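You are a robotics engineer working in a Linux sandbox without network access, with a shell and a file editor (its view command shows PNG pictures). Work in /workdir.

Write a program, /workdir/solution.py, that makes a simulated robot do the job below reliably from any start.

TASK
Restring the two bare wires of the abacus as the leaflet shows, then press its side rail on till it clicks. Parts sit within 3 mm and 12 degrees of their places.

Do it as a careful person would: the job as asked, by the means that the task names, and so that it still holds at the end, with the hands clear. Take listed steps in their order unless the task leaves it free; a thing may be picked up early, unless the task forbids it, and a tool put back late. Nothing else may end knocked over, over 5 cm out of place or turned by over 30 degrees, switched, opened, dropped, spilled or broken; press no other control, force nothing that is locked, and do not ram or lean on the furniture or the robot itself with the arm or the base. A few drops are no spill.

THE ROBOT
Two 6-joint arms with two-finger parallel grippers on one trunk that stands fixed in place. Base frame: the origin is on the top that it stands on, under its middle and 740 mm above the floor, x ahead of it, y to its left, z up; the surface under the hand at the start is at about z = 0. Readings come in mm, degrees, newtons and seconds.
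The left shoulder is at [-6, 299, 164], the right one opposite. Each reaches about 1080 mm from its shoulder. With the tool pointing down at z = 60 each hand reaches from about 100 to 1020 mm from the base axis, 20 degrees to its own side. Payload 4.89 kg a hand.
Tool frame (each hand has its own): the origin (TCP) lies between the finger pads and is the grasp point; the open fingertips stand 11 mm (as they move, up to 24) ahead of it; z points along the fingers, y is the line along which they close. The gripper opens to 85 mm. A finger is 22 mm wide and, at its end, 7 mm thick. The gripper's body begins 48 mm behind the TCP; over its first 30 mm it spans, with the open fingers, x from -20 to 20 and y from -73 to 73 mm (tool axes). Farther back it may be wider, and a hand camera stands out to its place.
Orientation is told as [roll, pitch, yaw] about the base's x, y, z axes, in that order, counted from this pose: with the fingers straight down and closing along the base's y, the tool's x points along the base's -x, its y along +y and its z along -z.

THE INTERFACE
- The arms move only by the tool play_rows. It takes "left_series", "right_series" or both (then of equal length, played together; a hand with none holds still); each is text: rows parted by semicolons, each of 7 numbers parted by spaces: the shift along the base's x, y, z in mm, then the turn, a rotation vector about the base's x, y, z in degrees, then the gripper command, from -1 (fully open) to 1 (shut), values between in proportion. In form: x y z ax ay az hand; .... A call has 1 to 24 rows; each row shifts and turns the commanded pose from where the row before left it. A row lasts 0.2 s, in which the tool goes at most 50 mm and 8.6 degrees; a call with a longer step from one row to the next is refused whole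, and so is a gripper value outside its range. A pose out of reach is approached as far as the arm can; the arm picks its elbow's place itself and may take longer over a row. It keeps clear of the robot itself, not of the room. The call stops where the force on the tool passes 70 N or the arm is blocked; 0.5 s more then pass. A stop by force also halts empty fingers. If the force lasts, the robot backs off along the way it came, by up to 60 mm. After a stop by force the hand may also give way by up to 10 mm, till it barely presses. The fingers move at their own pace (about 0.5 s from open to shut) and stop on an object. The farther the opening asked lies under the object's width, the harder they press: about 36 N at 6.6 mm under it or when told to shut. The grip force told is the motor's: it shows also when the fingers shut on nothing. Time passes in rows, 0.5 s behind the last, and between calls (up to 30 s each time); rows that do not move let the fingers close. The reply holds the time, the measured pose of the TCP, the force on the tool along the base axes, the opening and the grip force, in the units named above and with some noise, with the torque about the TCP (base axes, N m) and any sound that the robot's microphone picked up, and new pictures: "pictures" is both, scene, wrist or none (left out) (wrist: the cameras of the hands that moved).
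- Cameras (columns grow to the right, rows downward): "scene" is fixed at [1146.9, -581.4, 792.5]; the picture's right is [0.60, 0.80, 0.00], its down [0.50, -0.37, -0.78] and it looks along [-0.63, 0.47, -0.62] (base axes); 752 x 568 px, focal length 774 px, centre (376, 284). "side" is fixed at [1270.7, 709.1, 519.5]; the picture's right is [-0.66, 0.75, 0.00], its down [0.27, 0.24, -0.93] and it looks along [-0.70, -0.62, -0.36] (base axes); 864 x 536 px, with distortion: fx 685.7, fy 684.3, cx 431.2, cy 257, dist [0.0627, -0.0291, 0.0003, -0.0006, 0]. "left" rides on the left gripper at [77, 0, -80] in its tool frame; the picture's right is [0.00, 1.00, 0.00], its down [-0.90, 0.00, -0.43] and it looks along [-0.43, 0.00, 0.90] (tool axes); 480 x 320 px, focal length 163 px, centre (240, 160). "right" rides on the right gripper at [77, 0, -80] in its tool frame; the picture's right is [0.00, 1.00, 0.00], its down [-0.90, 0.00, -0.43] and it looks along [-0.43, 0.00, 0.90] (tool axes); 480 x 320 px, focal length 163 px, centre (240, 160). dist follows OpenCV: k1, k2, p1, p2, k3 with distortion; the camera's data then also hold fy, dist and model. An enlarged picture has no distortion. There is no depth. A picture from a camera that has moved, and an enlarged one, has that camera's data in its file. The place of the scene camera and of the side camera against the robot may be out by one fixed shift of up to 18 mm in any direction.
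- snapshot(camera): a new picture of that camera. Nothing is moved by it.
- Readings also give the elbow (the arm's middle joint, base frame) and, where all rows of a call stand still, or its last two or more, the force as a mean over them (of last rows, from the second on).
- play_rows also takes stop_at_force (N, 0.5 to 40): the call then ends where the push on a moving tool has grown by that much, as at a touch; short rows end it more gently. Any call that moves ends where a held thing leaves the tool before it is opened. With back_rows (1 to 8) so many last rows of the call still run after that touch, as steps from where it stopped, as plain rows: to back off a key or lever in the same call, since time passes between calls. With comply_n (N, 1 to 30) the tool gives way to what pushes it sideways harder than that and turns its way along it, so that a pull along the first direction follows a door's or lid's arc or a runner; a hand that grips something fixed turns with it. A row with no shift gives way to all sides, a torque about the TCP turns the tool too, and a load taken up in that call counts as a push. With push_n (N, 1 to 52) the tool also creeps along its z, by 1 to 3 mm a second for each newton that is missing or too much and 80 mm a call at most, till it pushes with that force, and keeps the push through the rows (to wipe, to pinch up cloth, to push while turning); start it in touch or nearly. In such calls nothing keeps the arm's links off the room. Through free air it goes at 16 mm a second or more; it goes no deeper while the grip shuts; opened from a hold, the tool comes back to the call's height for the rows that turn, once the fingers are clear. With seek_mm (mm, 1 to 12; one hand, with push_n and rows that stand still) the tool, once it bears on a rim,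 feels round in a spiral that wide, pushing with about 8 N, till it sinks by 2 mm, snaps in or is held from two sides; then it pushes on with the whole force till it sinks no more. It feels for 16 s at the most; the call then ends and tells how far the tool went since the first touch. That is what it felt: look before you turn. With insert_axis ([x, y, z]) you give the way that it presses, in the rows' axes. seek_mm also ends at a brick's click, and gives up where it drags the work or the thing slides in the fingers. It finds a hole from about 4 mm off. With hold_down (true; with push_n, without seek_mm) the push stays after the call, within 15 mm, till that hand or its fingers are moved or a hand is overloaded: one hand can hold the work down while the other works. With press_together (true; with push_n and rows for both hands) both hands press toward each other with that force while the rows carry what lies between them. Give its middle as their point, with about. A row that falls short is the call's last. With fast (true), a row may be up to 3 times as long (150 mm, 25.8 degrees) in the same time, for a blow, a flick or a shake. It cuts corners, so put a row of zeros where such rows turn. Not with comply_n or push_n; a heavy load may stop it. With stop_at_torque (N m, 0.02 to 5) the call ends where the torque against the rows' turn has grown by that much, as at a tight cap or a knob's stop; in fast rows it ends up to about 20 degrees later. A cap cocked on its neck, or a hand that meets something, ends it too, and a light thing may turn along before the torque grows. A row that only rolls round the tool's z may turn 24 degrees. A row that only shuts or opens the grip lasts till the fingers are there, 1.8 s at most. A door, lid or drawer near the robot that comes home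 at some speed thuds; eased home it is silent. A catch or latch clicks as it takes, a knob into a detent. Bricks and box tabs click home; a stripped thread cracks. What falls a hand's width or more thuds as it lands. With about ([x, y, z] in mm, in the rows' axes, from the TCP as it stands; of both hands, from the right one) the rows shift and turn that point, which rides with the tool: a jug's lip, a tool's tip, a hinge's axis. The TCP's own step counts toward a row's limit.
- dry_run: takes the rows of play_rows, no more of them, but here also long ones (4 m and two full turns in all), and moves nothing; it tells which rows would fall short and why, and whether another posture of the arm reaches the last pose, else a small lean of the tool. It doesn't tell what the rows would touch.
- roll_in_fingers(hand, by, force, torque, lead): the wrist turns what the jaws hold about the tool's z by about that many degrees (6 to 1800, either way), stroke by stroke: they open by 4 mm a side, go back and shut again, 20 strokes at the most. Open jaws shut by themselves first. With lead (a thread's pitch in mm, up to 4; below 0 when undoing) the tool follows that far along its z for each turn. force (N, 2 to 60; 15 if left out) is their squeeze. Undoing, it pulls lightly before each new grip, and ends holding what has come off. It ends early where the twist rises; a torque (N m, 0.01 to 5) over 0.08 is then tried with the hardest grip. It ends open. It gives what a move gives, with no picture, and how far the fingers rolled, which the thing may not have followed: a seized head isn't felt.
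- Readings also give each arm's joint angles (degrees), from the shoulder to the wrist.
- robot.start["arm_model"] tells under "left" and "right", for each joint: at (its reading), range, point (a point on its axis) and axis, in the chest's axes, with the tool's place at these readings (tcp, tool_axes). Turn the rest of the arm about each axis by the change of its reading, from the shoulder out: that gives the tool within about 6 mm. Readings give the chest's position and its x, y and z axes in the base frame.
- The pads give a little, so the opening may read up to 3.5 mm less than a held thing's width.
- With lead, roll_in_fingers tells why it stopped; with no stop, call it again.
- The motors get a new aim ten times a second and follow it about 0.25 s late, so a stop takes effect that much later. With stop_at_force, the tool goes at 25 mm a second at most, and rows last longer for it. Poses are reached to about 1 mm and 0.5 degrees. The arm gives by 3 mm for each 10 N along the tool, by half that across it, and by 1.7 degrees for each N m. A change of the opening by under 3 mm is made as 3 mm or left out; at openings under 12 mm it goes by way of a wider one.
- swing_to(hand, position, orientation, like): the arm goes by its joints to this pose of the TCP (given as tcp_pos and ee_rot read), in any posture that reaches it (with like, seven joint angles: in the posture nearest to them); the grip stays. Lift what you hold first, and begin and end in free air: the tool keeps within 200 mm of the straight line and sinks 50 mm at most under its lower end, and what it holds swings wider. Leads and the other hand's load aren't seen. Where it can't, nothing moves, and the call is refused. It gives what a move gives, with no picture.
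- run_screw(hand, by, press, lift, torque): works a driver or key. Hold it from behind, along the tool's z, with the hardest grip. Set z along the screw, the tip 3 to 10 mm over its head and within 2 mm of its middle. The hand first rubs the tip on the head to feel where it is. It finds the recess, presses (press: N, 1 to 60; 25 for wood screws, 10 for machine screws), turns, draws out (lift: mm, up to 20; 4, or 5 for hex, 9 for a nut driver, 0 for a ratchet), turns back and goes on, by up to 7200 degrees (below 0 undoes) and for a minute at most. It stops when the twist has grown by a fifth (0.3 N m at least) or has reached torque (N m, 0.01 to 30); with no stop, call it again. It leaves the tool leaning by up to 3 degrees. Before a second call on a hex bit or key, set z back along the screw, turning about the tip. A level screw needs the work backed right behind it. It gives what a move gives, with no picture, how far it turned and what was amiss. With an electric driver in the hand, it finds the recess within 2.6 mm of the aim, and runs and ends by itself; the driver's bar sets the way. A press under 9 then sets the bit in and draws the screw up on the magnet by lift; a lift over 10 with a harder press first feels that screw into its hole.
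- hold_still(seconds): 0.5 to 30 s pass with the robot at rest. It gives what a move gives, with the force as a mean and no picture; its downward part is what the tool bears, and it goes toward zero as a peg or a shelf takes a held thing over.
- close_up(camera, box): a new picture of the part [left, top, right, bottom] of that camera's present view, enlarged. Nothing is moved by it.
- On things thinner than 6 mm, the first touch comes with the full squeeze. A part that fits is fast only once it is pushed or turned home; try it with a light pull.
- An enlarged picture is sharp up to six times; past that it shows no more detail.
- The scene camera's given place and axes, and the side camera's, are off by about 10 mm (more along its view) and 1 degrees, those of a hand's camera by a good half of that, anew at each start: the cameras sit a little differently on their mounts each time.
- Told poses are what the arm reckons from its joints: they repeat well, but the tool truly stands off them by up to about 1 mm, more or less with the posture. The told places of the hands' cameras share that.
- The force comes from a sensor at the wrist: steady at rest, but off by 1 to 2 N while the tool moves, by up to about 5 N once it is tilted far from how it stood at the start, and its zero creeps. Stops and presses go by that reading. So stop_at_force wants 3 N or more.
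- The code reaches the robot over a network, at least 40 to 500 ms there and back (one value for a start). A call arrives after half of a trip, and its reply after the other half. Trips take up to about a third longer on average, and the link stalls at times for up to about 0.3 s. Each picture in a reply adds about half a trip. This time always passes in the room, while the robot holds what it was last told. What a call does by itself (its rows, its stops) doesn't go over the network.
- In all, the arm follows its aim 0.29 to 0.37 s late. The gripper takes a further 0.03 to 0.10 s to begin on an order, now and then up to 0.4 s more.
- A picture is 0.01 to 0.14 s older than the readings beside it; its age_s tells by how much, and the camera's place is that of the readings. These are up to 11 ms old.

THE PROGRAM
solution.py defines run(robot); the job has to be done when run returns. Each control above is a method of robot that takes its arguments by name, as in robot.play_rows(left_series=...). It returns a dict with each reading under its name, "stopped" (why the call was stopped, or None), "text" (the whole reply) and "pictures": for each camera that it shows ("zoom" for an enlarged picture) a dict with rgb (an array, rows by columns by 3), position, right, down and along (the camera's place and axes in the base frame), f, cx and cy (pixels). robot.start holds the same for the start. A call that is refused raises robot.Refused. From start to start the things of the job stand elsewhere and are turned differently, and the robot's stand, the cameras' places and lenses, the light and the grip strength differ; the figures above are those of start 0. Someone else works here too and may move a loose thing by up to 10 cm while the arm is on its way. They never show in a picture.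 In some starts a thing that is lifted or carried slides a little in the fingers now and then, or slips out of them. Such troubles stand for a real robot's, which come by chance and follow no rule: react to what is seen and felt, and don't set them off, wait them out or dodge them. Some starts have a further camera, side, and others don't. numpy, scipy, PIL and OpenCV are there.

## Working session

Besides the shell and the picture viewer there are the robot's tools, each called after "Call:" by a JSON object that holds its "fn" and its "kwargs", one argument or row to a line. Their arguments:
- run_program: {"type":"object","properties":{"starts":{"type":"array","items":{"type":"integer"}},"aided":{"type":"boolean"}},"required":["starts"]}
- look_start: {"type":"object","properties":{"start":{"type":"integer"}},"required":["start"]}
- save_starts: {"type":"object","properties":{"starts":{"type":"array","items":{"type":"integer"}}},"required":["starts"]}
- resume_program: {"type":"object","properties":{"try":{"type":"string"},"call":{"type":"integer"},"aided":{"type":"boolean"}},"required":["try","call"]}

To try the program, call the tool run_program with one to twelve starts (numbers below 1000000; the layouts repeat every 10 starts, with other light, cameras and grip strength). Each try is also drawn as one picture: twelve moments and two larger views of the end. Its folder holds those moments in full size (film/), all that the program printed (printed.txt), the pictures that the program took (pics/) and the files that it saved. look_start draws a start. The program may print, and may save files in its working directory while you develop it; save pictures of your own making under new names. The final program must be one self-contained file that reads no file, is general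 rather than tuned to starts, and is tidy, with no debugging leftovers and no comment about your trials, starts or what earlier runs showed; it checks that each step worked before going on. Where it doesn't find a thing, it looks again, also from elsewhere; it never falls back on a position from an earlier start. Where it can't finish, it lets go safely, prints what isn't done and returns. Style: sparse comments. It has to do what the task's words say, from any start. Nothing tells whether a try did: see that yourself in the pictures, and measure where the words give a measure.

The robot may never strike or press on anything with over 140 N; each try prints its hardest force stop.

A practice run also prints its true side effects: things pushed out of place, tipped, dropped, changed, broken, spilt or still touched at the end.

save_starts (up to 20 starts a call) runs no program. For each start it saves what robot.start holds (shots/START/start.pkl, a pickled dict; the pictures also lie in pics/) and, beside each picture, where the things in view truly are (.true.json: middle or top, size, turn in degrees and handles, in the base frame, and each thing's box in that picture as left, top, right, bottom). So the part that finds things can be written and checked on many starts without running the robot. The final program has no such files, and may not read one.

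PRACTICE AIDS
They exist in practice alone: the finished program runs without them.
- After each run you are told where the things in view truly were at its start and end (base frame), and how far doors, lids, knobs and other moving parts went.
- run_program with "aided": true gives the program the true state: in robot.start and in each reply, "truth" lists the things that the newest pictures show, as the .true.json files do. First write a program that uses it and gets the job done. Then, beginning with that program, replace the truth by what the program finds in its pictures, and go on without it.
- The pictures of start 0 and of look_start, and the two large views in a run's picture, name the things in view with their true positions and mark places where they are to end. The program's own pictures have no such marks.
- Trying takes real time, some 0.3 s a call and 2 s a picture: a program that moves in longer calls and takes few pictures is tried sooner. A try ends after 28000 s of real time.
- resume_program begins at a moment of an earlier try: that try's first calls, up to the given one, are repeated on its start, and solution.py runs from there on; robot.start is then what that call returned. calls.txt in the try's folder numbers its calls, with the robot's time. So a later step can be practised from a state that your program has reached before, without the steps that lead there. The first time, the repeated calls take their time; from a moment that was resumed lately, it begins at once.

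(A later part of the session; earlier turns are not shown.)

```bash
cd /workdir && cat src/20* src/30* src/35* src/36*
```

```text
def warmth(rgb):
    return np.log((rgb[..., 0] + 6) / (rgb[..., 2] + 6))


def redness(rgb):
    return np.log((rgb[..., 0] + 6) / (rgb[..., 1] + 6))


def brightness(rgb):
    return np.log(rgb.mean(-1) + 6)


def find_edges(view, points, normals, reach, cue):
    """Looks across an outline for its edge; cue scores the step from inner to outer colours."""
    pixels = view.project(points)
    across = unit(normals @ view.axes[:, :2])
    along = across[:, ::-1] * [1, -1]
    offsets = np.arange(-reach - 1.5, reach + 1.51, 0.5)
    spots = pixels[:, None, None] + offsets[:, None, None] * across[:, None, None]
    profile = view.sample(spots + np.arange(-1.5, 2)[:, None] * along[:, None, None]).mean(2)
    profile = (profile[:, :-2] + 2 * profile[:, 1:-1] + profile[:, 2:]) / 4
    score = np.nan_to_num(cue(profile[:, :-2], profile[:, 2:]))
    offsets = offsets[2:-2]
    rows = np.arange(len(points))
    best = 1 + (score * np.exp(-0.4 * (offsets / reach) ** 2))[:, 1:-1].argmax(1)
    for _ in range(2):
        best = np.clip(best + score[rows[:, None], best[:, None] + [-1, 0, 1]].argmax(1) - 1, 1, len(offsets) - 2)
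    before, peak, after = (score[rows, best + k] for k in (-1, 0, 1))
    shift = 0.25 * (after - before) / np.maximum(2 * peak - before - after, 1e-6)
    seen = np.isfinite(profile).all((1, 2))
    strength = np.where(seen & (peak >= before) & (peak >= after), np.maximum(peak, 0), 0)
    return pixels + (offsets[best] + np.clip(shift, -0.5, 0.5))[:, None] * across, across, strength, seen


def fit_outline(outlines, guess, spread, reaches, start=None):
    """Fits params so that outlines(params), a list of (view, points, normals, cue), lies on picture edges.

    Returns the params and, for each outline, the share of it that was found on an edge.
    """
    guess, spread = np.asarray(guess, float), np.asarray(spread, float)
    params = guess if start is None else start

    def misses(p):
        return [np.sum((view.project(points) - edge[0]) * edge[1], 1)
                for (view, points, _, _), edge in zip(outlines(p), edges)]

    for reach in reaches:
        edges = [find_edges(view, points, normals, reach, cue) for view, points, normals, cue in outlines(params)]
        trust = np.minimum(np.concatenate([edge[2] for edge in edges]), 1)
        miss = np.concatenate(misses(params))
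        slopes = np.column_stack([(np.concatenate(misses(params + nudge)) - miss) / 0.02
                                  for nudge in 0.02 * np.eye(len(params))])
        change = np.zeros(len(params))
        for scale in np.geomspace(reach, max(0.5, reach / 5), 10):
            weights = trust / (1 + ((miss + slopes @ change) / scale) ** 2) ** 1.5 / (2 + reach)
            change = np.linalg.solve(slopes.T * weights @ slopes + np.diag(spread ** -2),
                                     (guess - params) / spread ** 2 - slopes.T @ (weights * miss))
        params = params + change
    shares = [np.sum((np.abs(miss) < 1.2) & (strength > 0.2)) / max(seen.sum(), len(seen) / 3)
              for miss, (_, _, strength, seen) in zip(misses(params), edges)]
    return params, np.array(shares)


def outline_strength(view, points, normals, cue, width=1.0):
    """The cue's mean over outlines, for many guesses at once (the last but one axis runs along an outline)."""
    pixels, across = view.project(points), width * unit(normals @ view.axes[:, :2])
    score = np.nan_to_num(cue(view.sample(pixels - across), view.sample(pixels + across)))
    return np.clip(score / 3, -0.3, 1).mean(-1)
BEAD_RADIUS, BEAD_HALF = 12.25, 6.05
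ALL_ROUND, HELD_ARC = np.arange(0, 360, 5), np.r_[-48:49:3, 132:229:3]


def light_bead_cue(inner, outer):
    step = inner - outer
    return (step[..., 0] - step[..., 2]) / 12


def dark_bead_cue(inner, outer):
    return (brightness(outer) - brightness(inner) + 3 * (redness(inner) - redness(outer))) / 0.25


BEAD_CUES = {"light": light_bead_cue, "dark": dark_bead_cue}


def ring_around(view, centres, angles):
    """Directions square to the line of sight to each centre; angle 0 is upward in the room."""
    sight = unit(np.reshape(centres, (-1, 1, 3)) - view.pos)
    side = unit(np.cross(sight, UP + 0.01 * view.axes[:, 1]))
    angles = np.radians(angles)[:, None]
    return np.cos(angles) * np.cross(side, sight) + np.sin(angles) * side, sight


def bead_outline(view, centres, axis, angles, swell=0.0):
    """Points on the silhouettes of beads, and their outward normals; blur makes them swell or shrink."""
    ring, sight = ring_around(view, centres, angles)
    centres, normals = np.reshape(centres, (-1, 1, 3)), ring
    for _ in range(2):
        flat = unit(normals - (normals @ axis)[..., None] * axis)
        rim = (BEAD_RADIUS - BEAD_HALF) * flat + (BEAD_HALF + swell) * normals
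        sine = (np.sum(rim * normals, -1) / norm(centres - view.pos))[..., None]
        normals = ring * np.sqrt(1 - sine ** 2) - sine * sight
    return (centres + rim).reshape(-1, 3), normals.reshape(-1, 3)


def search_bead(views, colour, centres, axes, angles):
    """The centre and axis, out of those given, whose silhouette shows best in the views."""
    best = (-np.inf,)
    middle = centres.mean(0)
    for axis in axes:
        score = 0.05 * axis[2] ** 4
        for view in views:
            points, normals = bead_outline(view, middle, axis, angles)
            score = score + outline_strength(view, points + (centres - middle)[:, None], normals,
                                             BEAD_CUES[colour], 2.5) / len(views)
        if score.max() > best[0]:
            best = score.max(), centres[score.argmax()], axis
    return best[1:]


def fit_bead(views, colour, centre, axis, spread, angles):
    """Refines a bead's centre and axis; also gives the least share of its outline that a view confirms."""
    hinges = np.linalg.svd(axis[None])[2][1:]

    def outlines(p):
        return [(view, *bead_outline(view, p[:3], turn(p[3:5] @ hinges) @ axis, angles, p[5]), BEAD_CUES[colour])
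                for view in views]

    scale = views[-1].f / norm(centre - views[-1].pos)
    p, shares = fit_outline(outlines, [*centre, 0, 0, 0], [*spread, 0.05 * scale], (1.7 * scale, 6, 4, 2, 2))
    return p[:3], turn(p[3:5] @ hinges) @ axis, shares.min()


def locate_bead(views, colour, guess):
    """A loose bead's centre, axis and share, from a first view with the bead near guess and any further views."""
    axes = [UP] + [spin(yaw) @ turn([0, tilt, 0]) @ UP for tilt in (30, 50, 70, 90) for yaw in range(0, 360, 24)]
    angles, steps = np.arange(0, 360, 10), np.arange(-15, 16, 1.5)
    centre, axis = search_bead(views[:1], colour, guess + grid(steps, steps, [0]), axes, angles)
    if len(views) > 1:
        sight = (views[0].pos - centre) / (views[0].pos - centre)[2]
        centres = grid([-1, 0, 1], [-1, 0, 1], np.arange(4, 40, 1.5) - centre[2]) @ np.array([(1, 0, 0), (0, 1, 0), sight])
        centre, axis = search_bead(views, colour, centre + centres, axes, angles)
    return fit_bead(views, colour, centre, axis, (3, 3, 3, 12, 12), ALL_ROUND)
WIRE_PITCH, WIRE_RADIUS, WIRE_TOP = 31.0, 1.45, 179.7
FULL_WIRES = (-3, -2, -1, 2, 3)
FIRST_BEAD, BEAD_PITCH, TOP_BEAD = 36.7, 11.9, 145.3
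UPPER_ARC = np.r_[-92:-19:6, 20:93:6]


def place(pose, points):
    """Base coordinates of points given in the axes of a thing that stands at pose (x, y, z, yaw)."""
    return np.asarray(points, float) @ spin(pose[3]).T + pose[:3]


def on_wires(frame, wires, z):
    return place(frame, [(WIRE_PITCH * wire, 0, z) for wire in wires])


def facing(frame):
    """The tool's yaw with which the fingers close along the frame and the camera is on the robot's side."""
    return wrap(frame[3] - 90, 180)


def wire_cue(inner, outer):
    return (outer[..., 2] - inner[..., 2]) / 12


def stack_outline(view, frame):
    return (view, *bead_outline(view, on_wires(frame, FULL_WIRES, TOP_BEAD), UP, UPPER_ARC), light_bead_cue)


def wire_outline(view, frame, wires):
    """The sides and the tips of the wires' upper ends."""
    tips = on_wires(frame, wires, WIRE_TOP - WIRE_RADIUS)
    normals, _ = ring_around(view, tips, np.r_[[-90] * 8, [90] * 8, -40:41:16])
    drop = np.r_[2:18:2, 2:18:2, [0] * 6][:, None]
    points = tips[:, None] - drop * UP + WIRE_RADIUS * normals
    return view, points.reshape(-1, 3), normals.reshape(-1, 3), wire_cue
STAND_TOP, MAT_TOP = 16.0, 10.0
MAT_HALF = (140.0, 100.0)
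BLOCKS, BLOCK_HALF = ((-71, 65), (71, 65)), (5.0, 25.0)
RAIL_HALF = vec(128, 11, 7.5)


class Box:
    """An obstacle, swollen by radius, from which the gripper should keep the margin."""

    def __init__(self, centre, axes, half, margin, radius=0.0):
        self.centre, self.axes, self.half = np.asarray(centre, float), axes, np.asarray(half, float)
        self.margin, self.radius = margin, radius

    def corners(self):
        return self.centre + grid([-1, 1], [-1, 1], [-1, 1]) * self.half @ self.axes.T

    def distance(self, points, stretch=1.0):
        """From the surface, below zero inside; heights count stretch times."""
        beyond = (np.abs((points - self.centre) @ self.axes) - self.half) * [1, 1, stretch]
        return norm(np.maximum(beyond, 0)) + np.minimum(beyond.max(-1), 0) - self.radius

    def cost(self, points):
        # Heights are known better than places, so they need only a third of the margin.
        gap = self.distance(points, 1 if self.radius else 3).min()
        return math.inf if gap < self.margin - 6.5 else 25 * max(0, 1 - gap / self.margin) ** 2


def standing_box(pose, x, y, half_x, half_y, top, margin):
    """A box that reaches from under the table top up to top."""
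    return Box(place(pose, (x, y, top / 2 - 10)), spin(pose[3]), (half_x, half_y, top / 2 + 10), margin)


def frame_box(frame):
    return standing_box(frame, 0, 0, 129, 13, 184, 10)


def leaflet_box(pose, foot=0):
    """The card, which leans back, without so much of its foot."""
    axes = spin(pose[3]) @ turn([0, -29, 0])
    return Box(place(pose, (-3, 0, 0)) + (153 + foot / 2) * axes[:, 2], axes, (2, 212, 154 - foot / 2), 18)


def finger_tip(opening):
    """How far the fingertips stand ahead of the TCP."""
    return 57 * math.sqrt(1 - (opening / 114 - 0.098) ** 2) - 32.66


def gripper_points(opening, tip):
    """Points that fill the gripper and its camera, in the tool's axes."""
    side = opening / 2
    parts = [((-11, side, tip - 20), (11, side + 7.5, tip), 4.5),
             ((-11, side, tip - 38), (11, side + 13, tip - 20), 9),
             ((-19.5, side, tip - 60), (19.5, side + 31, tip - 38), 13),
             ((-20, 0, -92), (20, 68, tip - 60), 15),
             ((-40, 0, -165), (40, 35, -78), 22),
             ((38, 0, -112), (97, 18, -68), 18),
             ((-60, 0, -135), (-38, 16, -95), 22)]
    points = np.concatenate([grid(*[np.linspace(a, b, 1 + math.ceil((b - a) / step)) for a, b in zip(low, high)])
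                             for low, high, step in parts])
    return np.concatenate([points, points * [1, -1, 1]])


def arm_balls(hand, pos, axes):
    """Centres and radii of balls that cover the arm's links in this pose, or None where it is out of reach."""
    posture = hand.posture(pos, axes)
    if posture is None:
        return None
    (base, shoulder, _, elbow, wrist_a, wrist_b, _), joint_axes = posture
    aside = joint_axes[1] * ((shoulder - elbow) @ joint_axes[1])
    wrist_c = pos - 242 * axes[:, 2]
    neck = shoulder + 0.8 * (elbow + aside - shoulder)
    links = [(base, shoulder + 0.15 * aside, 64), (shoulder, neck, 45), (neck, elbow + aside, 64), (elbow + aside, elbow, 62),
             (elbow, wrist_a, 45), (wrist_a, wrist_b, 48), (wrist_b, wrist_c, 48), (wrist_c, pos - 130 * axes[:, 2], 44)]
    return np.concatenate([np.linspace([*a, radius], [*b, radius], 2 + int(norm(b - a) / 25)) for a, b, radius in links])
```

```bash
cd /workdir && cat src/37* src/40*; cat build.py rec.py resume.py drop_rail.py ed.py
```

```text
PLATE_HALF, PLATE_AT = vec(11, 10.1), 117.0
HOLES = ((121.0, 4.4), (93.0, 2.5))
FLANK_TOP = 2.5
RAIL_SEAT = 182.0


def brass_cue(inner, outer):
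    step = inner - outer
    return (1.7 * step[..., 1] - 0.7 * step[..., 2]) / 15


def hole_cue(inner, outer):
    return np.log((outer[..., 0] + 6) / (inner[..., 0] + 6)) / 0.25


def wood_cue(inner, outer):
    step = inner - outer
    return (step[..., 0] - step[..., 1]) / 12


def face_outline(view, centre, axes, spots, outward):
    """Edge points, given in the rail's axes, and their outward normals as the view sees them."""
    points, outward = centre + spots @ axes.T, outward @ axes[:, :2].T
    normals = unit(np.cross(points - view.pos, np.cross(outward, axes[:, 2])))
    return view, points, normals * np.sign(np.sum(normals * outward, -1, keepdims=True))


def plate_outline(view, centre, axes, end):
    """The edges of the brass plate at one end (-1 or 1) of the rail's upper face."""
    outward = np.repeat([(1, 0), (-1, 0), (0, 1), (0, -1)], 9, 0)
    along = np.tile(np.linspace(-0.8, 0.8, 9), 4)[:, None] * outward[:, ::-1]
    spots = (outward + along) * PLATE_HALF @ np.eye(2, 3) + [end * PLATE_AT, 0, RAIL_HALF[2]]
    return *face_outline(view, centre, axes, spots, outward), brass_cue


def hole_outline(view, centre, axes, end):
    """The rims of the two outermost holes at one end of the rail's lower face."""
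    angles = np.radians(np.arange(0, 360, 20))
    ring = np.column_stack([np.cos(angles), np.sin(angles)])
    spots = np.concatenate([radius * ring @ np.eye(2, 3) + [end * at, 0, -RAIL_HALF[2]] for at, radius in HOLES])
    return *face_outline(view, centre, axes, spots, np.tile(ring, (len(HOLES), 1))), hole_cue


def side_outline(view, centre, axes, spots, outward):
    """Like face_outline, for the side that is turned to the view; spots are (along, up, out)."""
    side = np.sign((view.pos - centre) @ axes[:, 1])
    return face_outline(view, centre, axes[:, [0, 2, 1]] * [1, 1, side], np.array(spots), np.array(outward))


def flank_outline(view, centre, axes, end):
    """The edges of the flat part of the rail's side, near one end."""
    length, out, half = RAIL_HALF
    spots = [(end * x, z, out) for z in (-half, FLANK_TOP) for x in np.linspace(92, length - 2, 10)]
    spots += [(end * length, z, out) for z in np.linspace(1 - half, FLANK_TOP - 1, 10)]
    return *side_outline(view, centre, axes, spots, np.repeat([(0, -1), (0, 1), (end, 0)], 10, 0)), wood_cue


def plate_side_outline(view, centre, axes, end):
    """The line along which a plate, seen edge on, lies on the wood."""
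    spots = [(end * PLATE_AT + x, RAIL_HALF[2], PLATE_HALF[1]) for x in range(-9, 10, 2)]
    return *side_outline(view, centre, axes, spots, [(0, -1)] * 10), brass_cue


def marks_in(views, centre, axes):
    """What the views (view, end) show of the rail, as (outline, view, end)."""
    marks = []
    for view, end in views:
        _, side, front = (view.pos - centre) @ axes
        facing_it = [plate_outline if front > 0 else hole_outline]
        marks += [(outline, view, end) for outline in (facing_it if 2 * abs(front) > abs(side) else [flank_outline, plate_side_outline])]
    return marks


def search_marks(marks, centre, axes, shifts):
    """The shift, out of those given, with which the marks show best, and how well."""
    score = np.zeros(len(shifts))
    for outline, view, end in marks:
        _, points, normals, cue = outline(view, centre, axes, end)
        score += outline_strength(view, points + shifts[:, None], normals, cue, 3.5)
    return shifts[score.argmax()], score.max()


def fit_rail(marks, centre, axes, spread, pivot=None):
    """Refines the rail's pose, turning it about the pivot; also gives the share of its marks that shows."""
    pivot = centre if pivot is None else pivot

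    def pose(p):
        turned = turn(axes @ p[3:])
        return pivot + turned @ (centre - pivot) + axes @ p[:3], turned @ axes

    p, shares = fit_outline(lambda p: [outline(view, *pose(p), end) for outline, view, end in marks],
                            np.zeros(6), spread, (10, 6, 4, 2, 2))
    return *pose(p), shares.mean()


def rolled_axes(length, roll):
    across = unit(np.cross(UP, length))
    return np.column_stack([length, across, np.cross(length, across)]) @ turn([roll, 0, 0])


def rail_faces(axes, toward):
    """The rail's axes, rolled by quarter turns till z points most nearly toward, and its half sizes along them."""
    roll = max(range(0, 360, 90), key=lambda roll: axes @ turn([roll, 0, 0])[:, 2] @ toward)
    return axes @ turn([roll, 0, 0]), RAIL_HALF[[0, 2, 1]] if roll % 180 else RAIL_HALF


def rail_width(axes):
    """How wide the rail is from above."""
    return 2 * np.abs(unit(np.cross(UP, axes[:, 0])) @ axes) @ RAIL_HALF


def locate_rail(views, centre, length):
    """The pose of the rail, on whichever face it lies, from views (view, end) of each end from two sides."""
    steps = np.arange(-15, 16, 1.5)
    shifts = grid(steps, steps, np.arange(-14, 33, 2))
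    best = centre, rolled_axes(length, 0), 0.0
    for roll in sorted(range(-150, 181, 30), key=lambda roll: (roll % 90 > 0, roll % 180 > 0, abs(roll))):
        axes, ends = rolled_axes(length, roll), []
        for end in (-1, 1):
            marks = marks_in([shown for shown in views if shown[1] == end], centre, axes)
            ends.append(centre + end * PLATE_AT * length + search_marks(marks, centre, axes, shifts)[0])
        pose = np.mean(ends, 0), rolled_axes(unit(ends[1] - ends[0]), roll)
        for _ in range(2):
            *pose, share = fit_rail(marks_in(views, *pose), *pose, (3, 3, 3, 10, 3, 3))
        best = max(best, (*pose, share), key=lambda fit: fit[2])
        if best[2] > 0.8:
            break
    return best


def locate_held_rail(view, centre, axes, pivot):
    """The held rail's pose, from a view of its end 1; it may have slid, or turned about the pivot."""
    marks = [(plate_outline, view, 1)]
    shifts = grid(np.arange(-18, 18.1, 0.7), [-0.7, 0, 0.7], [0]) @ axes.T
    guesses = []
    for pitch in range(-16, 17, 4):
        turned = turn(pitch * axes[:, 1])
        moved = pivot + turned @ (centre - pivot)
        shift, score = search_marks(marks, moved, turned @ axes, shifts)
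        guesses.append((score - abs(pitch) / 100, moved + shift, turned @ axes))
    _, centre, axes = max(guesses, key=lambda guess: guess[0])
    return fit_rail(marks, centre, axes, (3, 1, 2, 0.3, 0.7, 0.03), pivot)
CELL = 2.0
MAP_X, MAP_Y = np.arange(120, 800, CELL), np.arange(-800, 800, CELL)
MAP_POINTS = grid(MAP_X, MAP_Y, [0]).reshape(len(MAP_X), len(MAP_Y), 3)


def ramp(values, low, high):
    return np.clip((values - low) / (high - low), 0, 1).astype(np.float32)


def tones_of(view):
    """Warmth, redness and brightness, counted from those of the blue table top."""
    tones = np.dstack([warmth(view.rgb), redness(view.rgb), brightness(view.rgb)])
    seen = view.colours(grid(np.arange(250, 700, 10), np.arange(-600, 600, 10), [0]), tones)
    seen = seen[np.isfinite(seen[:, 0])]
    return tones - np.median(seen[seen[:, 0] < np.percentile(seen[:, 0], 8) + 0.15], 0)


def level_map(views, z, screens=()):
    """The tones of the level z as seen from above, leaving out what each view sees behind the screens."""
    total = np.zeros(MAP_POINTS.shape[:2] + (4,), np.float32)
    for view in views:
        tones = np.dstack([tones_of(view), np.ones_like(view.rgb[..., 0])])
        for screen in screens:
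            hull = cv2.convexHull(np.clip(view.project(screen.corners()), -9999, 9999).astype(np.int32))
            cv2.fillConvexPoly(tones, hull, (0, 0, 0, 0))
        near = np.abs(MAP_Y - view.pos[1]) < 500
        points = MAP_POINTS[:, near] + z * UP
        total[:, near] += np.nan_to_num(view.colours(points, tones)) * unit(view.pos - points)[..., 2:] ** 16
    return np.moveaxis(total[..., :3] / (total[..., 3:] + 1e-9), -1, 0)


def mean_over(image, yaw, *patches):
    """For each place of a thing with this yaw, the map's mean over patches (x, y, half x, half y) in its axes."""
    patches = np.array(patches, float)
    reach = math.ceil(np.max(norm(np.abs(patches[:, :2]) + patches[:, 2:])) / CELL)
    steps = CELL * np.arange(-reach, reach + 1)
    local = grid(steps, steps) @ spin(yaw)[:2, :2]
    kernel = sum(ramp(np.min(patch[2:] - np.abs(local - patch[:2]), 1), -1, 1) for patch in patches)
    return cv2.filter2D(image, -1, kernel.reshape(len(steps), -1) / kernel.sum(), borderType=cv2.BORDER_CONSTANT)


def best_pose(score, yaws):
    """The pose at which the map score(yaw) is highest, and that score."""
    def peak(yaw):
        scores = score(yaw)
        return scores.max(), yaw, *MAP_POINTS.reshape(-1, 3)[scores.argmax(), :2]

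    coarse = max(map(peak, yaws))[1]
    value, yaw, x, y = max(map(peak, coarse + (yaws[1] - yaws[0]) * np.linspace(-0.6, 0.6, 7)))
    return vec(x, y, 0, yaw), value


def find_table(views):
    """A mask of the map's cells that lie on the table."""
    warm, red, _ = level_map(views, 0)
    blue = np.uint8((warm < 0.2) & (red < 0.13) & (np.abs(warm) + np.abs(red) > 0))
    for operation, size in ((cv2.MORPH_OPEN, (5, 5)), (cv2.MORPH_CLOSE, (15, 1)), (cv2.MORPH_OPEN, (91, 3))):
        blue = cv2.morphologyEx(blue, operation, np.ones(size), borderValue=0)
    labels, _ = ndimage.label(blue)
    sizes = np.bincount(labels.ravel())[1:]
    cells = np.argwhere(np.isin(labels, 1 + np.flatnonzero(sizes > 0.1 * sizes.max())))[:, ::-1]
    return cv2.fillConvexPoly(np.zeros_like(blue), cv2.convexHull(cells.astype(np.int32)), 1) > 0


def find_frame(views, table, yaws):
    """Looks for the five full stacks over the dark stand."""
    warm, _, bright = level_map(views, TOP_BEAD + 2)
    yellow = ramp(warm, 0.3, 0.6) * ramp(bright, -0.6, -0.2)
    dark = ramp(-level_map(views, STAND_TOP)[2], 0.2, 0.8) * table

    def score(yaw):
        full = mean_over(yellow, yaw, *[(WIRE_PITCH * wire, 0, 9, 9) for wire in FULL_WIRES])
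        bare = mean_over(yellow, yaw, (WIRE_PITCH / 2, 0, 22, 9))
        return (full - bare / 2) * mean_over(dark, yaw, (0, 36, 125, 10), (0, -36, 125, 10))

    return best_pose(score, yaws)


def find_leaflet(views, table):
    """Looks for the blank margin along the leaflet's lower edge; the pose's x axis points out of its face."""
    warm, _, bright = level_map(views, 5)
    paper = ramp(warm, 0.08, 0.28) * ramp(warm, 1.0, 0.7) * ramp(bright, -1.0, -0.5) * table

    def score(yaw):
        beside = mean_over(paper, yaw, (-6, 222, 6, 8), (-6, -222, 6, 8))
        inside = mean_over(paper, yaw, (-6, 0, 6, 210), (-30, 0, 10, 210))
        return inside - mean_over(paper, yaw, (8, 0, 8, 210)) - beside / 8

    return best_pose(score, np.arange(-60, 61, 3))


def find_mats(views, table, screens):
    """The poses of the green mat and of the grey one, which carries two blocks."""
    warm, red, bright = level_map(views, MAT_TOP, screens) * table
    green = ramp(warm - 2 * red, 0.05, 0.3) * ramp(red, 0.2, 0.1)
    grey = ramp(red, 0.03, 0.15)
    yellow = ramp(warm, 0.3, 0.6) * ramp(bright, -0.4, -0.1)
    long, short = MAT_HALF
    inner = [(side * (long - 8), 0, 8, short) for side in (-1, 1)] + [(0, side * (short - 8), long, 8) for side in (-1, 1)]
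    outer = [(side * (long + 8), 0, 8, short) for side in (-1, 1)] + [(0, side * (short + 8), long, 8) for side in (-1, 1)]

    def felt(image, yaw):
        return mean_over(image, yaw, *inner) - mean_over(image, yaw, *outer)

    def with_blocks(yaw):
        return felt(grey, yaw) + mean_over(yellow, yaw, *[(*block, *BLOCK_HALF) for block in BLOCKS]) / 8

    return [best_pose(lambda yaw: felt(green, yaw), np.arange(-90, 90, 5)), best_pose(with_blocks, np.arange(-180, 180, 5))]


def find_rail(views, table, screens):
    warm = level_map(views, 20, screens)[0]
    brown = np.where(ndimage.binary_erosion(table, iterations=7), ramp(warm, 0.4, 0.85), np.float32(0.2))
    length = RAIL_HALF[0]

    def score(yaw):
        beside = np.maximum(*(mean_over(brown, yaw, (0, side, length, 4)) for side in (-20, 20)))
        beyond = mean_over(brown, yaw, (length + 8, 0, 6, 9), (-length - 8, 0, 6, 9))
        return mean_over(brown, yaw, (0, 0, length, 10)) - beside - beyond / 10

    return best_pose(score, np.arange(-90, 90, 3))


def bead_map(tones, colour, free):
    """How much each cell looks like the middle of a bead of this colour."""
    warm, red, bright = tones
    image = ramp(warm + 0.7 * bright, 0, 0.8) if colour == "light" else 2.5 * ramp(red - bright, 0, 2.5)
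    image = np.where(free, image, np.float32(0.3))
    around = np.sort([mean_over(image, yaw, (17, 0, 2, 6)) for yaw in range(0, 360, 45)], 0)
    patch = (7, 0, 4, 4) if colour == "light" else (9.5, 0, 2, 4)
    inside = np.sort([mean_over(image, yaw, patch) for yaw in range(0, 360, 45)], 0)
    return (inside[:6].mean(0) - around[2:7].mean(0)) * free


def find_beads(views, free, off_mats, ledges, screens):
    """Likely loose beads in the free cells or on the stand's ledges, as (score, colour, centre), the likeliest first."""
    levels = BEAD_HALF + vec(0, MAT_TOP, STAND_TOP)
    low, middle, high = (level_map(views, z, screens) for z in levels)
    found = []
    for colour in BEAD_CUES:
        scores = np.array([bead_map(low, colour, free) * (off_mats > -5), bead_map(middle, colour, free) * (off_mats < 8),
                           bead_map(high, colour, ledges) * (colour == "light")])
        best = scores.max(0)
        for i, j in np.argwhere((best == ndimage.maximum_filter(best, 13)) & (best > 0.25)):
            found.append((best[i, j], colour, MAP_POINTS[i, j] + UP * levels[scores[:, i, j].argmax()]))
    found.sort(key=lambda bead: -bead[0])
    return [bead for k, bead in enumerate(found) if all(norm(bead[2] - other[2]) > 16 for other in found[:k])]
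import glob,sys,re
s='\n\n'.join(open(f).read().strip('\n')+'\n' for f in sorted(glob.glob('src/*.py')))
open('lib.py','w').write(s)
if 'final' in sys.argv:
    s=''.join(l for l in s.splitlines(True) if not l.rstrip().endswith('# DEBUG') and 'self.robot.tag =' not in l).rstrip()+'\n'
if len(sys.argv)>1:
    open('solution.py','w').write(s+''.join('\n\n'+open(f).read() for f in sys.argv[1:] if f!='final'))
import pickle as _pickle


class Recorder:
    def __init__(s, robot):
        s._r = robot; s.start = robot.start; s.Refused = robot.Refused
        s.log = [('start', {}, s._strip(robot.start), None)]; s.tag = None

    def _strip(s, r):
        r = dict(r)
        r['pictures'] = {k: {a: b for a, b in p.items() if a != 'rgb'} for k, p in (r.get('pictures') or {}).items()}
        return r

    def __getattr__(s, name):
        def call(**kw):
            r = getattr(s._r, name)(**kw)
            s.log.append((name, kw, s._strip(r), s.tag))
            return r
        return call

    def save(s):
        _pickle.dump(s.log, open('rec.pkl', 'wb'))


_run = run
_print = print


def print(*a):
    with open('dbg.txt', 'a') as f:
        _print(*a, file=f)
    if str(a[0]).startswith(('Trying', 'Not done', 'The abacus', 'Stopped')):
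        _print(' '.join(map(str, a))[:130])


def run(robot):
    rec = Recorder(robot)
    try:
        _run(rec)
    finally:
        rec.save()
RESUME = 14
_pick = Job.pick_rail
DROPS = [0]


def pick_rail(self):
    _pick(self)
    if DROPS[0] < 1:
        DROPS[0] += 1
        rng = np.random.default_rng(int(self.robot.start["pictures"]["scene"]["rgb"].sum()))
        hand, load, frame = self.hand, self.load, self.scene.frame
        way = math.copysign(1, wrap(split_axes(hand.axes)[0] - facing(frame)))
        level = spin(facing(frame) - 90 * way) @ load.axes.T
        side = np.sign((hand.pos - frame[:3]) @ spin(frame[3])[:, 1])
        goal = at_height(place(frame, (0, 45 * side, RAIL_SEAT + 45)) - level @ load.centre, 250)
        f = rng.uniform(0, 1)
        hand.move(hand.pos + f * (goal - hand.pos), between_axes(hand.axes, level, f))
        hand.move(hand.pos + rng.normal(size=3) * [15, 15, 0], turn(hand.axes[:, 0] * rng.uniform(-15, 15)) @ hand.axes, 30)
        print("Trying DROP", round(f, 2), hand.pos.round())
        self.load = None
        raise Setback("dropped on purpose")


Job.pick_rail = pick_rail
RESUME = 14
def sub(f,a,b):
    import glob
    f=glob.glob(f'src/{f}*')[0]
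    s=open(f).read(); assert s.count(a)==1,(f,a,s.count(a)); open(f,'w').write(s.replace(a,b))
```

```bash
cd /workdir && cat calls.py odd.py; ls runs | tail -30; cat runs/025_start117/dbg.txt; python3 calls.py 025 117 28-45
```

```text
import sys
from data import *
run,s=sys.argv[1].zfill(3),int(sys.argv[2]); a,b=(int(x) for x in sys.argv[3].split('-')) if len(sys.argv)>3 else (0,9999)
L=rec(s,run,True)
for n,(m,k,r,t) in enumerate(L):
    if a<=n<=b:
        if m=='play_rows':
            h='left' if 'left_series' in k else 'right'
            if len(sys.argv)>4 and not r['stopped']: continue
            print(n,t,h[0],k[h+'_series'].count(';')+1,r[h+'_tcp_pos'],r[h+'_ee_rot'],r[h+'_ft_force'],r[h+'_width'],(r['stopped'] or '')[:200],[l for l in r['text'].splitlines() if l.startswith('heard') or 'short' in l])
        elif m=='close_up' and len(sys.argv)<=4: print(n,t,'pic',os.path.basename(r['pictures']['zoom']['file']))
import sys,re
from data import *
known=re.compile(r'^(clock|left_|right_|chest|heard: (thud|snap)$|(left|right) joints allow|picture|pics|camera|$)')
for d in sorted(sum([glob.glob(f'runs/{a.zfill(3)}*') for a in sys.argv[1:]],[])):
    run,s=d[5:8],int(d.split('start')[1]); L=rec(s,run,True); seen={}
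    for n,(m,k,r,t) in enumerate(L):
        if m!='play_rows': continue
        for l in r['text'].splitlines():
            if not known.match(l) and 'push on the' not in l and 'held thing left' not in l:
                key=(t,re.sub(r'-?\d+\.?\d*','#',l)[:60]); seen.setdefault(key,[]).append((n,l))
    for (t,_),v in seen.items(): print(s,t,[n for n,_ in v][:8],v[0][1][:150])
021_start79
021_start83
022_start90
022_start91
022_start92
022_start93
022_start94
022_start95
022_start96
022_start97
022_start98
022_start99
023_start100
023_start101
023_start102
023_start103
023_start104
023_start105
023_start106
023_start107
023_start108
023_start109
024_start110
024_start111
024_start112
024_start114
024_start116
024_start117
025_start117
026_start110
STEP lay
survey [ 508. -120.    0.   90.] 0.64 [ 464.  -116.     0.   -90.6] 0.61 [('d', 530, 62, 0), ('l', 494, -396, 0), ('l', 494, -338, 0), ('l', 434, -366, 0), ('l', 412, -422, 0), ('d', 494, -452, 0), ('l', 560, -340, 0), ('l', 626, -398, 0), ('d', 556, -454, 0), ('d', 610, 152, 0), ('l', 558, -396, 0), ('l', 602, 38, 0), ('l', 686, -98, 0), ('l', 510, 126, 0), ('l', 464, -2, 0), ('l', 462, -234, 4), ('d', 478, 26, 10)]
  drag right -30 [ -0. -25.   0.] [-80.   1.  -0.] [0.5 0.7 0.5] [0.6 0.5 1.2]
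  dragged [-8.4 -0.  -2.4] [-0.5 -0.2  2.7] stopped in row 5 (right hand): the force on the tool passed its limit at 70 N (the readings are from after the stop); the commanded pose is now the measured one
Trying again: the fingers had no room round the rail
survey [ 504. -120.    0.   90.] 0.76 [ 434.  -118.     0.   -90.6] 0.61 [('d', 530, 62, 0), ('d', 610, 152, 0), ('l', 494, -338, 0), ('l', 434, -366, 0), ('l', 494, -396, 0), ('l', 412, -422, 0), ('l', 560, -340, 0), ('l', 558, -396, 0), ('l', 626, -398, 0), ('d', 556, -454, 0), ('d', 494, -452, 0), ('l', 602, 38, 0), ('l', 510, 126, 0), ('l', 686, -98, 0), ('d', 480, 26, 12)]
  rail [ 507.5 -122.9  169.5] [91.  -1.1 89.3] 0.4
  rail on [15.1 11.8]
  drag right 0 [ -0. -15.   0.] [-80.   1.  -0.] [  0.4   0.2 -10.4] [ 0.2 -0.4  0.9]
  dragged [-70.2   0.4 -32.3] [3.8 2.1 6.8] None
Trying again: the fingers had no room round the rail
survey [ 502. -120.    0.   90.] 0.73 [ 434.  -118.     0.   -90.6] 0.59 [('d', 530, 62, 0), ('l', 434, -368, 0), ('l', 496, -398, 0), ('l', 412, -422, 0), ('l', 494, -338, 0), ('l', 558, -396, 0), ('l', 560, -340, 0), ('l', 626, -398, 0), ('d', 610, 150, 0), ('d', 494, -452, 0), ('d', 556, -454, 0), ('l', 602, 38, 0), ('l', 510, 126, 0), ('l', 686, -98, 0), ('d', 480, 26, 15)]
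  rail [ 504.2 -119.1  165.6] [ 0.3 -0.1 90.1] 0.38
  rail on [16.8 16.5]
  drag right 0 [ -0. -15.   0.] [-80.   1.  -0.] [  0.3  -0.4 -10.3] [-0.7  0.1  1. ]
  dragged [-71.2  -0.9 -32.4] [ 4.  -0.2  5.5] None
Trying again: the fingers had no room round the rail
survey [ 506. -120.    0.   90.] 0.79 [ 424.  -120.     0.   -88.8] 0.8 [('d', 530, 62, 0), ('d', 610, 152, 0), ('l', 494, -338, 0), ('l', 494, -396, 0), ('l', 434, -366, 0), ('l', 412, -422, 0), ('l', 560, -340, 0), ('l', 558, -396, 0), ('l', 626, -398, 0), ('d', 494, -452, 0), ('d', 556, -454, 0), ('l', 600, 38, 0), ('l', 686, -98, 0), ('l', 510, 126, 0), ('d', 478, 26, 10)]
  rail [ 502.5 -118.2  170.5] [147.5   1.1  91.7] 0.39
  rail on [ 9.4 15.5]
  drag right 0 [ 0. -0.  0.] [-80.  -2.   0.] [  0.5   0.2 -20.3] [-3.1 -1.6  8.9]
  dragged [-78.5  -2.2 -20.5] [3.1 0.3 5.8] None
Trying again: the fingers had no room round the rail
survey [ 504. -120.    0.   90.] 0.75 [ 366.  -118.     0.   -84.6] 0.93 [('d', 530, 62, 0), ('l', 494, -338, 0), ('l', 434, -366, 0), ('l', 496, -396, 0), ('d', 610, 152, 0), ('l', 412, -422, 0), ('l', 560, -340, 0), ('l', 558, -396, 0), ('l', 626, -398, 0), ('d', 556, -454, 0), ('d', 494, -452, 0), ('l', 602, 38, 0), ('l', 510, 126, 0), ('l', 686, -98, 0), ('d', 480, 26, 14)]
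  rail [ 503.2 -122.6  170.5] [-86.2   0.2  89.9] 0.31
  rail on [11.4 12.3]
gauge right [ 0.09 -0.19  0.08  1.01 -0.04  0.03] [ 5.0544e+02 -1.2061e+02  2.0000e-02  8.9890e+01] [0.97 0.92 0.93 1.   0.62]
  rail [ 366.6 -120.2    8.6] [179.2  -0.2 -84.5] 0.8
  plan right 95 [-0.  1.  0.] [-25.    0.   19.5]
  close 0.6666666666666666
  grip [ 0.5 -0.6  1.6] 22.0 [ 0.3 -0.5  1.8]
  grip [-0.3  1.5 -0.7] 14.9 [-1.5  0.1 -1.1]
  grip [ 0.7 -1.3  0.3] 22.0 [-2.3 -5.5 -2.1]
  wires [-0.15 -0.04 -0.   -0.06] [0.91 0.56]
  held [ 1.4   1.29 -0.5 ] [ 0.  -0.1 -0. ] 1.0 22.0
  settled [ 0.11 -0.36  0.26] [ 0.61  0.2  -0.03]
  lowered 3.2 [-0.1 -0.3  0.7]  True
  rail [ 503.7 -120.8  187.7] [-2.2  2.  89.4] 0.81
  rail on [10.   1.7]
Trying again: the step does not show as done
survey [ 5.05291166e+02 -1.20657319e+02  2.36465444e-02  8.98285928e+01] 1.0 [ 572.  -394.     0.    -0.6] 0.24 [('d', 530, 62, 0), ('d', 610, 152, 0), ('l', 432, -366, 0), ('l', 412, -422, 0), ('l', 494, -338, 0), ('l', 560, -340, 0), ('d', 494, -452, 0), ('d', 556, -454, 0), ('l', 510, 126, 0), ('l', 602, 38, 0), ('l', 686, -98, 0), ('d', 478, 26, 15)]
  rail [ 503.1 -120.2  187.2] [-2.4  2.1 89.6] 0.98
  rail on [9.8 2. ]
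  plan left -90 [-2. -2.  0.] [-25.    0.   19.5]
  close 1.0
  grip [-0.3 -0.1  0.6] 22.0 [ 0.7 -0.1  0.5]
Trying again: a part slipped out of the fingers
Not done: laying the rail on; pressing the rail home
28 survey pic 103_zoom.png
29 survey pic 104_zoom.png
30 survey r 6 [530.3, -269.3, 330.0] [0.0, 0.0, 0.3] [-0.3, 0.6, 0.1] 85.2  []
31 survey pic 107_zoom.png
32 survey pic 108_zoom.png
33 drag r 7 [452.5, -216.6, 229.5] [13.0, -21.5, -32.5] [0.3, 0.6, 0.5] 0.0  []
34 drag r 4 [453.0, -215.3, 74.7] [13.0, -21.5, -32.5] [0.3, 0.5, 1.2] 0.0  []
35 drag r 24 [453.3, -215.2, 57.3] [13.0, -21.5, -32.5] [0.6, 0.5, 1.2] 0.0 stopped in row 14 (right hand): the force on the tool changed by as much as was asked; the commanded pose now lies on the row's line, as far along as the tool got []
36 drag r 24 [444.4, -215.9, 54.4] [13.0, -21.5, -32.6] [-0.5, -0.2, 2.7] 0.0 stopped in row 5 (right hand): the force on the tool passed its limit at 70 N (the readings are from after the stop); the commanded pose is now the measured one []
37 drag r 5 [443.6, -216.0, 230.2] [13.0, -21.4, -32.5] [0.0, -0.2, 0.2] 0.0  []
38 survey r 7 [645.9, -90.1, 339.2] [0.1, -0.1, 0.1] [-0.4, -0.6, -0.3] 84.9  []
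39 survey pic 117_zoom.png
40 survey pic 118_zoom.png
41 survey r 4 [515.0, -39.7, 340.0] [0.0, -0.2, 0.1] [-0.6, 0.3, -0.3] 85.2  []
42 survey pic 120_zoom.png
43 survey pic 121_zoom.png
44 survey r 7 [415.0, -39.5, 340.6] [-0.5, 25.1, 24.6] [0.0, -0.6, -2.5] 85.2  []
45 survey pic 123_zoom.png
```

```bash
cd /workdir && grep -h -A3 "^  wires" runs/022*/dbg.txt runs/023*/dbg.txt runs/024*/dbg.txt runs/026*/dbg.txt | grep -E "held.*\] \[.*\] [0-9.]+ 2[12]\.[0-9]$" | tail -40; grep -h -E "lowered|rail on" runs/022*/dbg.txt runs/023*/dbg.txt runs/024*/dbg.txt | tr '\n' ';'; python3 calls.py 025 117 | tail -32
```

```text
  held [-0.63 -0.01 -0.01] [0. 0. 0.] 0.79 22.3
  held [-2.79 -0.56 -0.01] [ 0.01 -0.   -0.  ] 0.97 22.8
  held [-0.38 -0.46  0.02] [-0.   -0.01  0.  ] 1.0 22.1
  held [-1.8   0.31 -0.02] [ 0.01 -0.    0.  ] 0.95 22.7
  held [-0.66  0.53 -0.01] [0. 0. 0.] 0.97 22.7
  held [-1.    0.46 -0.02] [ 0.01 -0.    0.  ] 0.98 22.7
  held [-0.9   0.38 -0.01] [ 0.01 -0.   -0.  ] 0.92 22.3
  held [ 0.11 -0.26  2.55] [-0.01  0.32  0.  ] 1.0 22.0
  held [-0.54  0.28 -1.93] [-0.   -0.44  0.  ] 1.0 22.0
  held [-1.06  0.31 -0.01] [ 0.01 -0.    0.  ] 0.98 22.9
  held [-0.61  0.2  -0.01] [0.01 0.   0.  ] 0.98 22.9
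  held [-0.68  0.62 -0.01] [0.01 0.01 0.  ] 0.95 22.6
  held [ 0.51  0.64 -0.01] [0.01 0.   0.  ] 0.95 22.6
  held [ 0.24  0.35 -0.  ] [ 0. -0. -0.] 0.98 22.6
  held [-0.35  0.46 -0.01] [0.01 0.   0.  ] 0.98 22.9
  held [-0.37 -0.02 -0.23] [-0.  -0.1  0. ] 1.0 21.8
  held [-0.24  0.06 -0.01] [0. 0. 0.] 0.97 22.9
  held [-0.91 -0.68 -0.01] [ 0.  0. -0.] 0.98 22.3
  held [-1.51 -1.31 -0.29] [-0.01 -0.09  0.  ] 1.0 22.0
  held [-2.14 -0.09 -0.01] [0.01 0.   0.  ] 0.88 22.7
  held [-0.49  0.07 -0.01] [ 0.01 -0.01  0.  ] 0.88 22.7
  held [-1.01  0.11 -0.01] [ 0. -0. -0.] 0.83 22.4
  held [ 0.35  0.39 -0.01] [ 0.  0. -0.] 0.95 22.3
  held [-0.16 -0.92  0.18] [-0.    0.04  0.  ] 1.0 22.1
  held [-0.18 -0.14 -0.02] [0.01 0.01 0.  ] 0.8 22.8
  held [-1.3  -0.64 -0.01] [ 0.  0. -0.] 0.79 22.8
  held [-0.77 -0.46 -0.01] [0. 0. 0.] 0.79 22.4
  held [-0.97 -0.36 -0.02] [ 0.  0. -0.] 0.82 22.4
  held [-0.46 -0.7  -0.01] [0.01 0.   0.  ] 0.86 22.4
  held [ 0.98 -0.06 -0.24] [-0.01  0.01  0.  ] 1.0 22.0
  held [ 0.82  0.43 -0.01] [0.01 0.   0.  ] 0.89 22.9
  held [-0.95  0.36 -0.01] [ 0.01 -0.    0.  ] 0.88 22.5
  held [-1.03  0.27 -0.01] [ 0.01 -0.    0.  ] 0.89 22.9
  held [-1.95  0.27 -0.01] [ 0.01 -0.    0.  ] 0.89 22.9
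  held [-0.57 -0.58 -0.18] [-0.   -0.06  0.  ] 1.0 22.1
  held [ 0.25  0.15 -0.95] [-0.   -0.21  0.  ] 1.0 22.1
  held [ 0.5   0.72 -1.3 ] [-0.   -0.28 -0.  ] 1.0 22.1
  held [ 0.42 -0.04 -0.7 ] [-0.01 -0.02  0.  ] 0.89 22.0
  held [-2.01  0.13 -1.51] [ 0.   -0.28 -0.  ] 1.0 22.0
  held [-0.64  0.66 -0.5 ] [-0.   -0.09  0.  ] 1.0 22.1
  lowered 2.0 [-0.5  0.   1.8]  True;  rail on [2.3 2.8];  rail on [1.2 1.4];  lowered 1.9 [-0.9 -0.2  0.5]  True;  rail on [2.6 2.5];  rail on [0.8 1.5];  lowered 3.6 [-0.9  0.3  1.7]  True;  rail on [2.2 2.5];  rail on [1.4 1.6];  rail on [18.1 14.5];  lowered 1.5 [-0.7 -0.9  1.8]  True;  rail on [1.8 2.7];  rail on [1.4 1.1];  rail on [ 8.5 17.5];  rail on [19.2 15.7];  lowered 2.6 [ 0.9 -0.2  2.3]  True;  rail on [5.8 5.7];  rail on [2.5 2.2];  rail on [1.1 1.6];  lowered 2.6 [-1.1  0.8  1.4]  True;  rail on [3. 2.];  rail on [1.9 1.1];  lowered 3.0 [-0.2 -0.8  3.1]  True;  rail on [3.  1.9];  rail on [2.1 1.1];  lowered 2.3 [0.4 0.3 1.8]  True;  rail on [2.9 2.3];  rail on [1.8 1.8];  lowered 1.5 [ 0.5  1.5 -1.1] heard: snap True;  rail on [1.  1.7];  rail on [2.2 1.2];  lowered 2.1 [0.7 0.6 1.4]  True;  rail on [2.  2.6];  rail on [1.2 1.3];  lowered 1.4 [-0.6  0.  -0.2] heard: snap True;  rail on [1.  1.4];  rail on [1.5 1.6];  lowered 2.5 [ 0.4 -0.5  2.5]  True;  rail on [3.3 2.7];  rail on [2.7 1.1];  lowered 2.7 [0.3 0.3 0.9]  True;  rail on [2.9 2.8];  rail on [1.8 1.5];  lowered 13.3 [-0.8  0.7  0.1]  True;  lowered 6.9 [0.  1.1 2. ]  True;  lowered 6.7 [-0.5  0.6  2.4]  True;  lowered 9.4 [-0.9  0.9 -0.2]  True;  lowered 7.0 [-0.2  0.4  1.6]  True;  lowered 8.6 [-0.7  1.1  1.3]  True;  rail on [26.  16.3];  lowered 3.3 [ 0.1 -0.3  0.6]  True;  rail on [2.3 3.1];  rail on [1.4 1.5];  rail on [20.1  9. ];  lowered 2.1 [-0.4 -0.4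  1.1]  True;  rail on [2.6 2.9];  rail on [1.3 1.3];  lowered 5.0 [ 0.3 -0.3  0.4]  True;  rail on [2.9 3. ];  rail on [1.6 0.8];  rail on [10.2 10.1];  rail on [10.3 10.3];  rail on [ 7.9 10.8];  rail on [ 9.9 10.1];  rail on [17.3 13.5];Not done: laying the rail on; pressing the rail home;  lowered 2.2 [-0.2 -0.5  1.5]  True;  rail on [2.  2.6];  rail on [0.6 1.9];  lowered 2.8 [-0.3  0.1  0.9]  True;  rail on [2.3 2.9];  rail on [1.9 2.1];  lowered 2.6 [ 0.4 -0.6 -0.2]  True;  rail on [2.9 2.7];  rail on [1.7 1.3];  rail on [ 6.6 12.9];  rail on [16.5 17.9];  rail on [18.8 11.9];  rail on [ 5.8 12.9];  rail on [15.1 18.6];Not done: laying the rail on; pressing the rail home;  rail on [17.4 22.5];  lowered 1.2 [ 0.7 -0.1  0.8]  True;  rail on [3.1 2.6];  rail on [1.1 1.9];  rail on [11.7 13.2];  lowered 0.8 [-0.6  0.2  1.6]  True;  rail on [2.6 2.9];  rail on [1.7 1.9];  rail on [15.3 18.3];  lowered 2.2 [0.4 0.  1.1]  True;  rail on [2.8 2.9];  rail on [1.9 2.1];  rail on [16.6 15.6];  lowered 0.5 [0.9 0.8 1.5]  True;  rail on [2.6 2.5];  rail on [1.1 1.9];  rail on [16.3 15.6];  rail on [10.3  6.7];  rail on [17.5 15.9];  rail on [9.5 5.9];  rail on [15.6 15.5];Not done: laying the rail on; pressing the rail home;276 survey pic 371_zoom.png
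277 survey r 6 [500.4, -230.2, 350.5] [0.0, -0.1, -0.2] [-0.4, 0.2, -0.4] 85.2  []
278 survey pic 373_zoom.png
279 survey pic 374_zoom.png
280 survey r 9 [339.6, -439.0, 579.4] [0.0, -0.4, 0.3] [-0.5, 0.0, 0.0] 85.2  []
281 survey l 11 [629.4, 70.7, 349.5] [-0.1, 0.2, 0.1] [-0.4, 1.2, 0.2] 85.2  []
282 survey pic 377_zoom.png
283 survey pic 378_zoom.png
284 survey l 4 [500.7, 19.9, 349.1] [0.1, -0.2, 0.0] [0.2, 0.6, -0.4] 85.2  []
285 survey pic 380_zoom.png
286 survey pic 381_zoom.png
287 survey l 7 [399.9, 19.0, 350.7] [-0.1, 25.1, -25.1] [0.1, 1.0, -0.3] 85.2  []
288 survey pic 383_zoom.png
289 survey pic 384_zoom.png
290 survey l 9 [399.8, 220.2, 348.9] [-0.1, 24.9, 20.1] [-0.3, -0.1, -0.6] 85.2  []
291 survey pic 386_zoom.png
292 survey pic 387_zoom.png
293 survey l 6 [500.0, 229.8, 350.8] [0.1, 0.2, -0.2] [0.1, 0.8, -0.5] 85.2  []
294 survey pic 389_zoom.png
295 survey pic 390_zoom.png
296 railcheck l 12 [395.4, -156.1, 396.6] [0.0, 0.0, -89.9] [0.5, 0.9, -0.4] 85.2  []
297 railcheck pic 393_zoom.png
298 railcheck pic 394_zoom.png
299 railcheck l 4 [549.0, -155.2, 397.8] [0.0, -0.2, -90.2] [0.5, 0.5, -0.2] 85.2  []
300 railcheck pic 396_zoom.png
301 railcheck pic 397_zoom.png
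302 railcheck l 5 [502.0, -94.1, 240.7] [2.4, -2.0, -90.8] [0.8, 0.9, -0.6] 31.9  []
303 railcheck pic 399_zoom.png
304 railcheck l 12 [502.2, -94.7, 206.2] [2.4, -1.9, -90.8] [0.6, 0.0, 0.1] 31.9  []
305 railcheck l 1 [502.2, -94.7, 206.4] [2.5, -1.9, -90.8] [0.7, -0.1, 0.5] 22.0  []
306 railcheck l 2 [501.8, -94.6, 250.4] [2.4, -1.9, -90.8] [0.8, 0.4, -0.7] 13.3 stopped in row 2 (left hand): the held thing left the tool; the commanded pose is now the measured one []
307 railcheck l 13 [329.6, 239.1, 580.3] [-0.2, 0.1, -0.1] [0.5, 0.4, 0.1] 13.3  []
```

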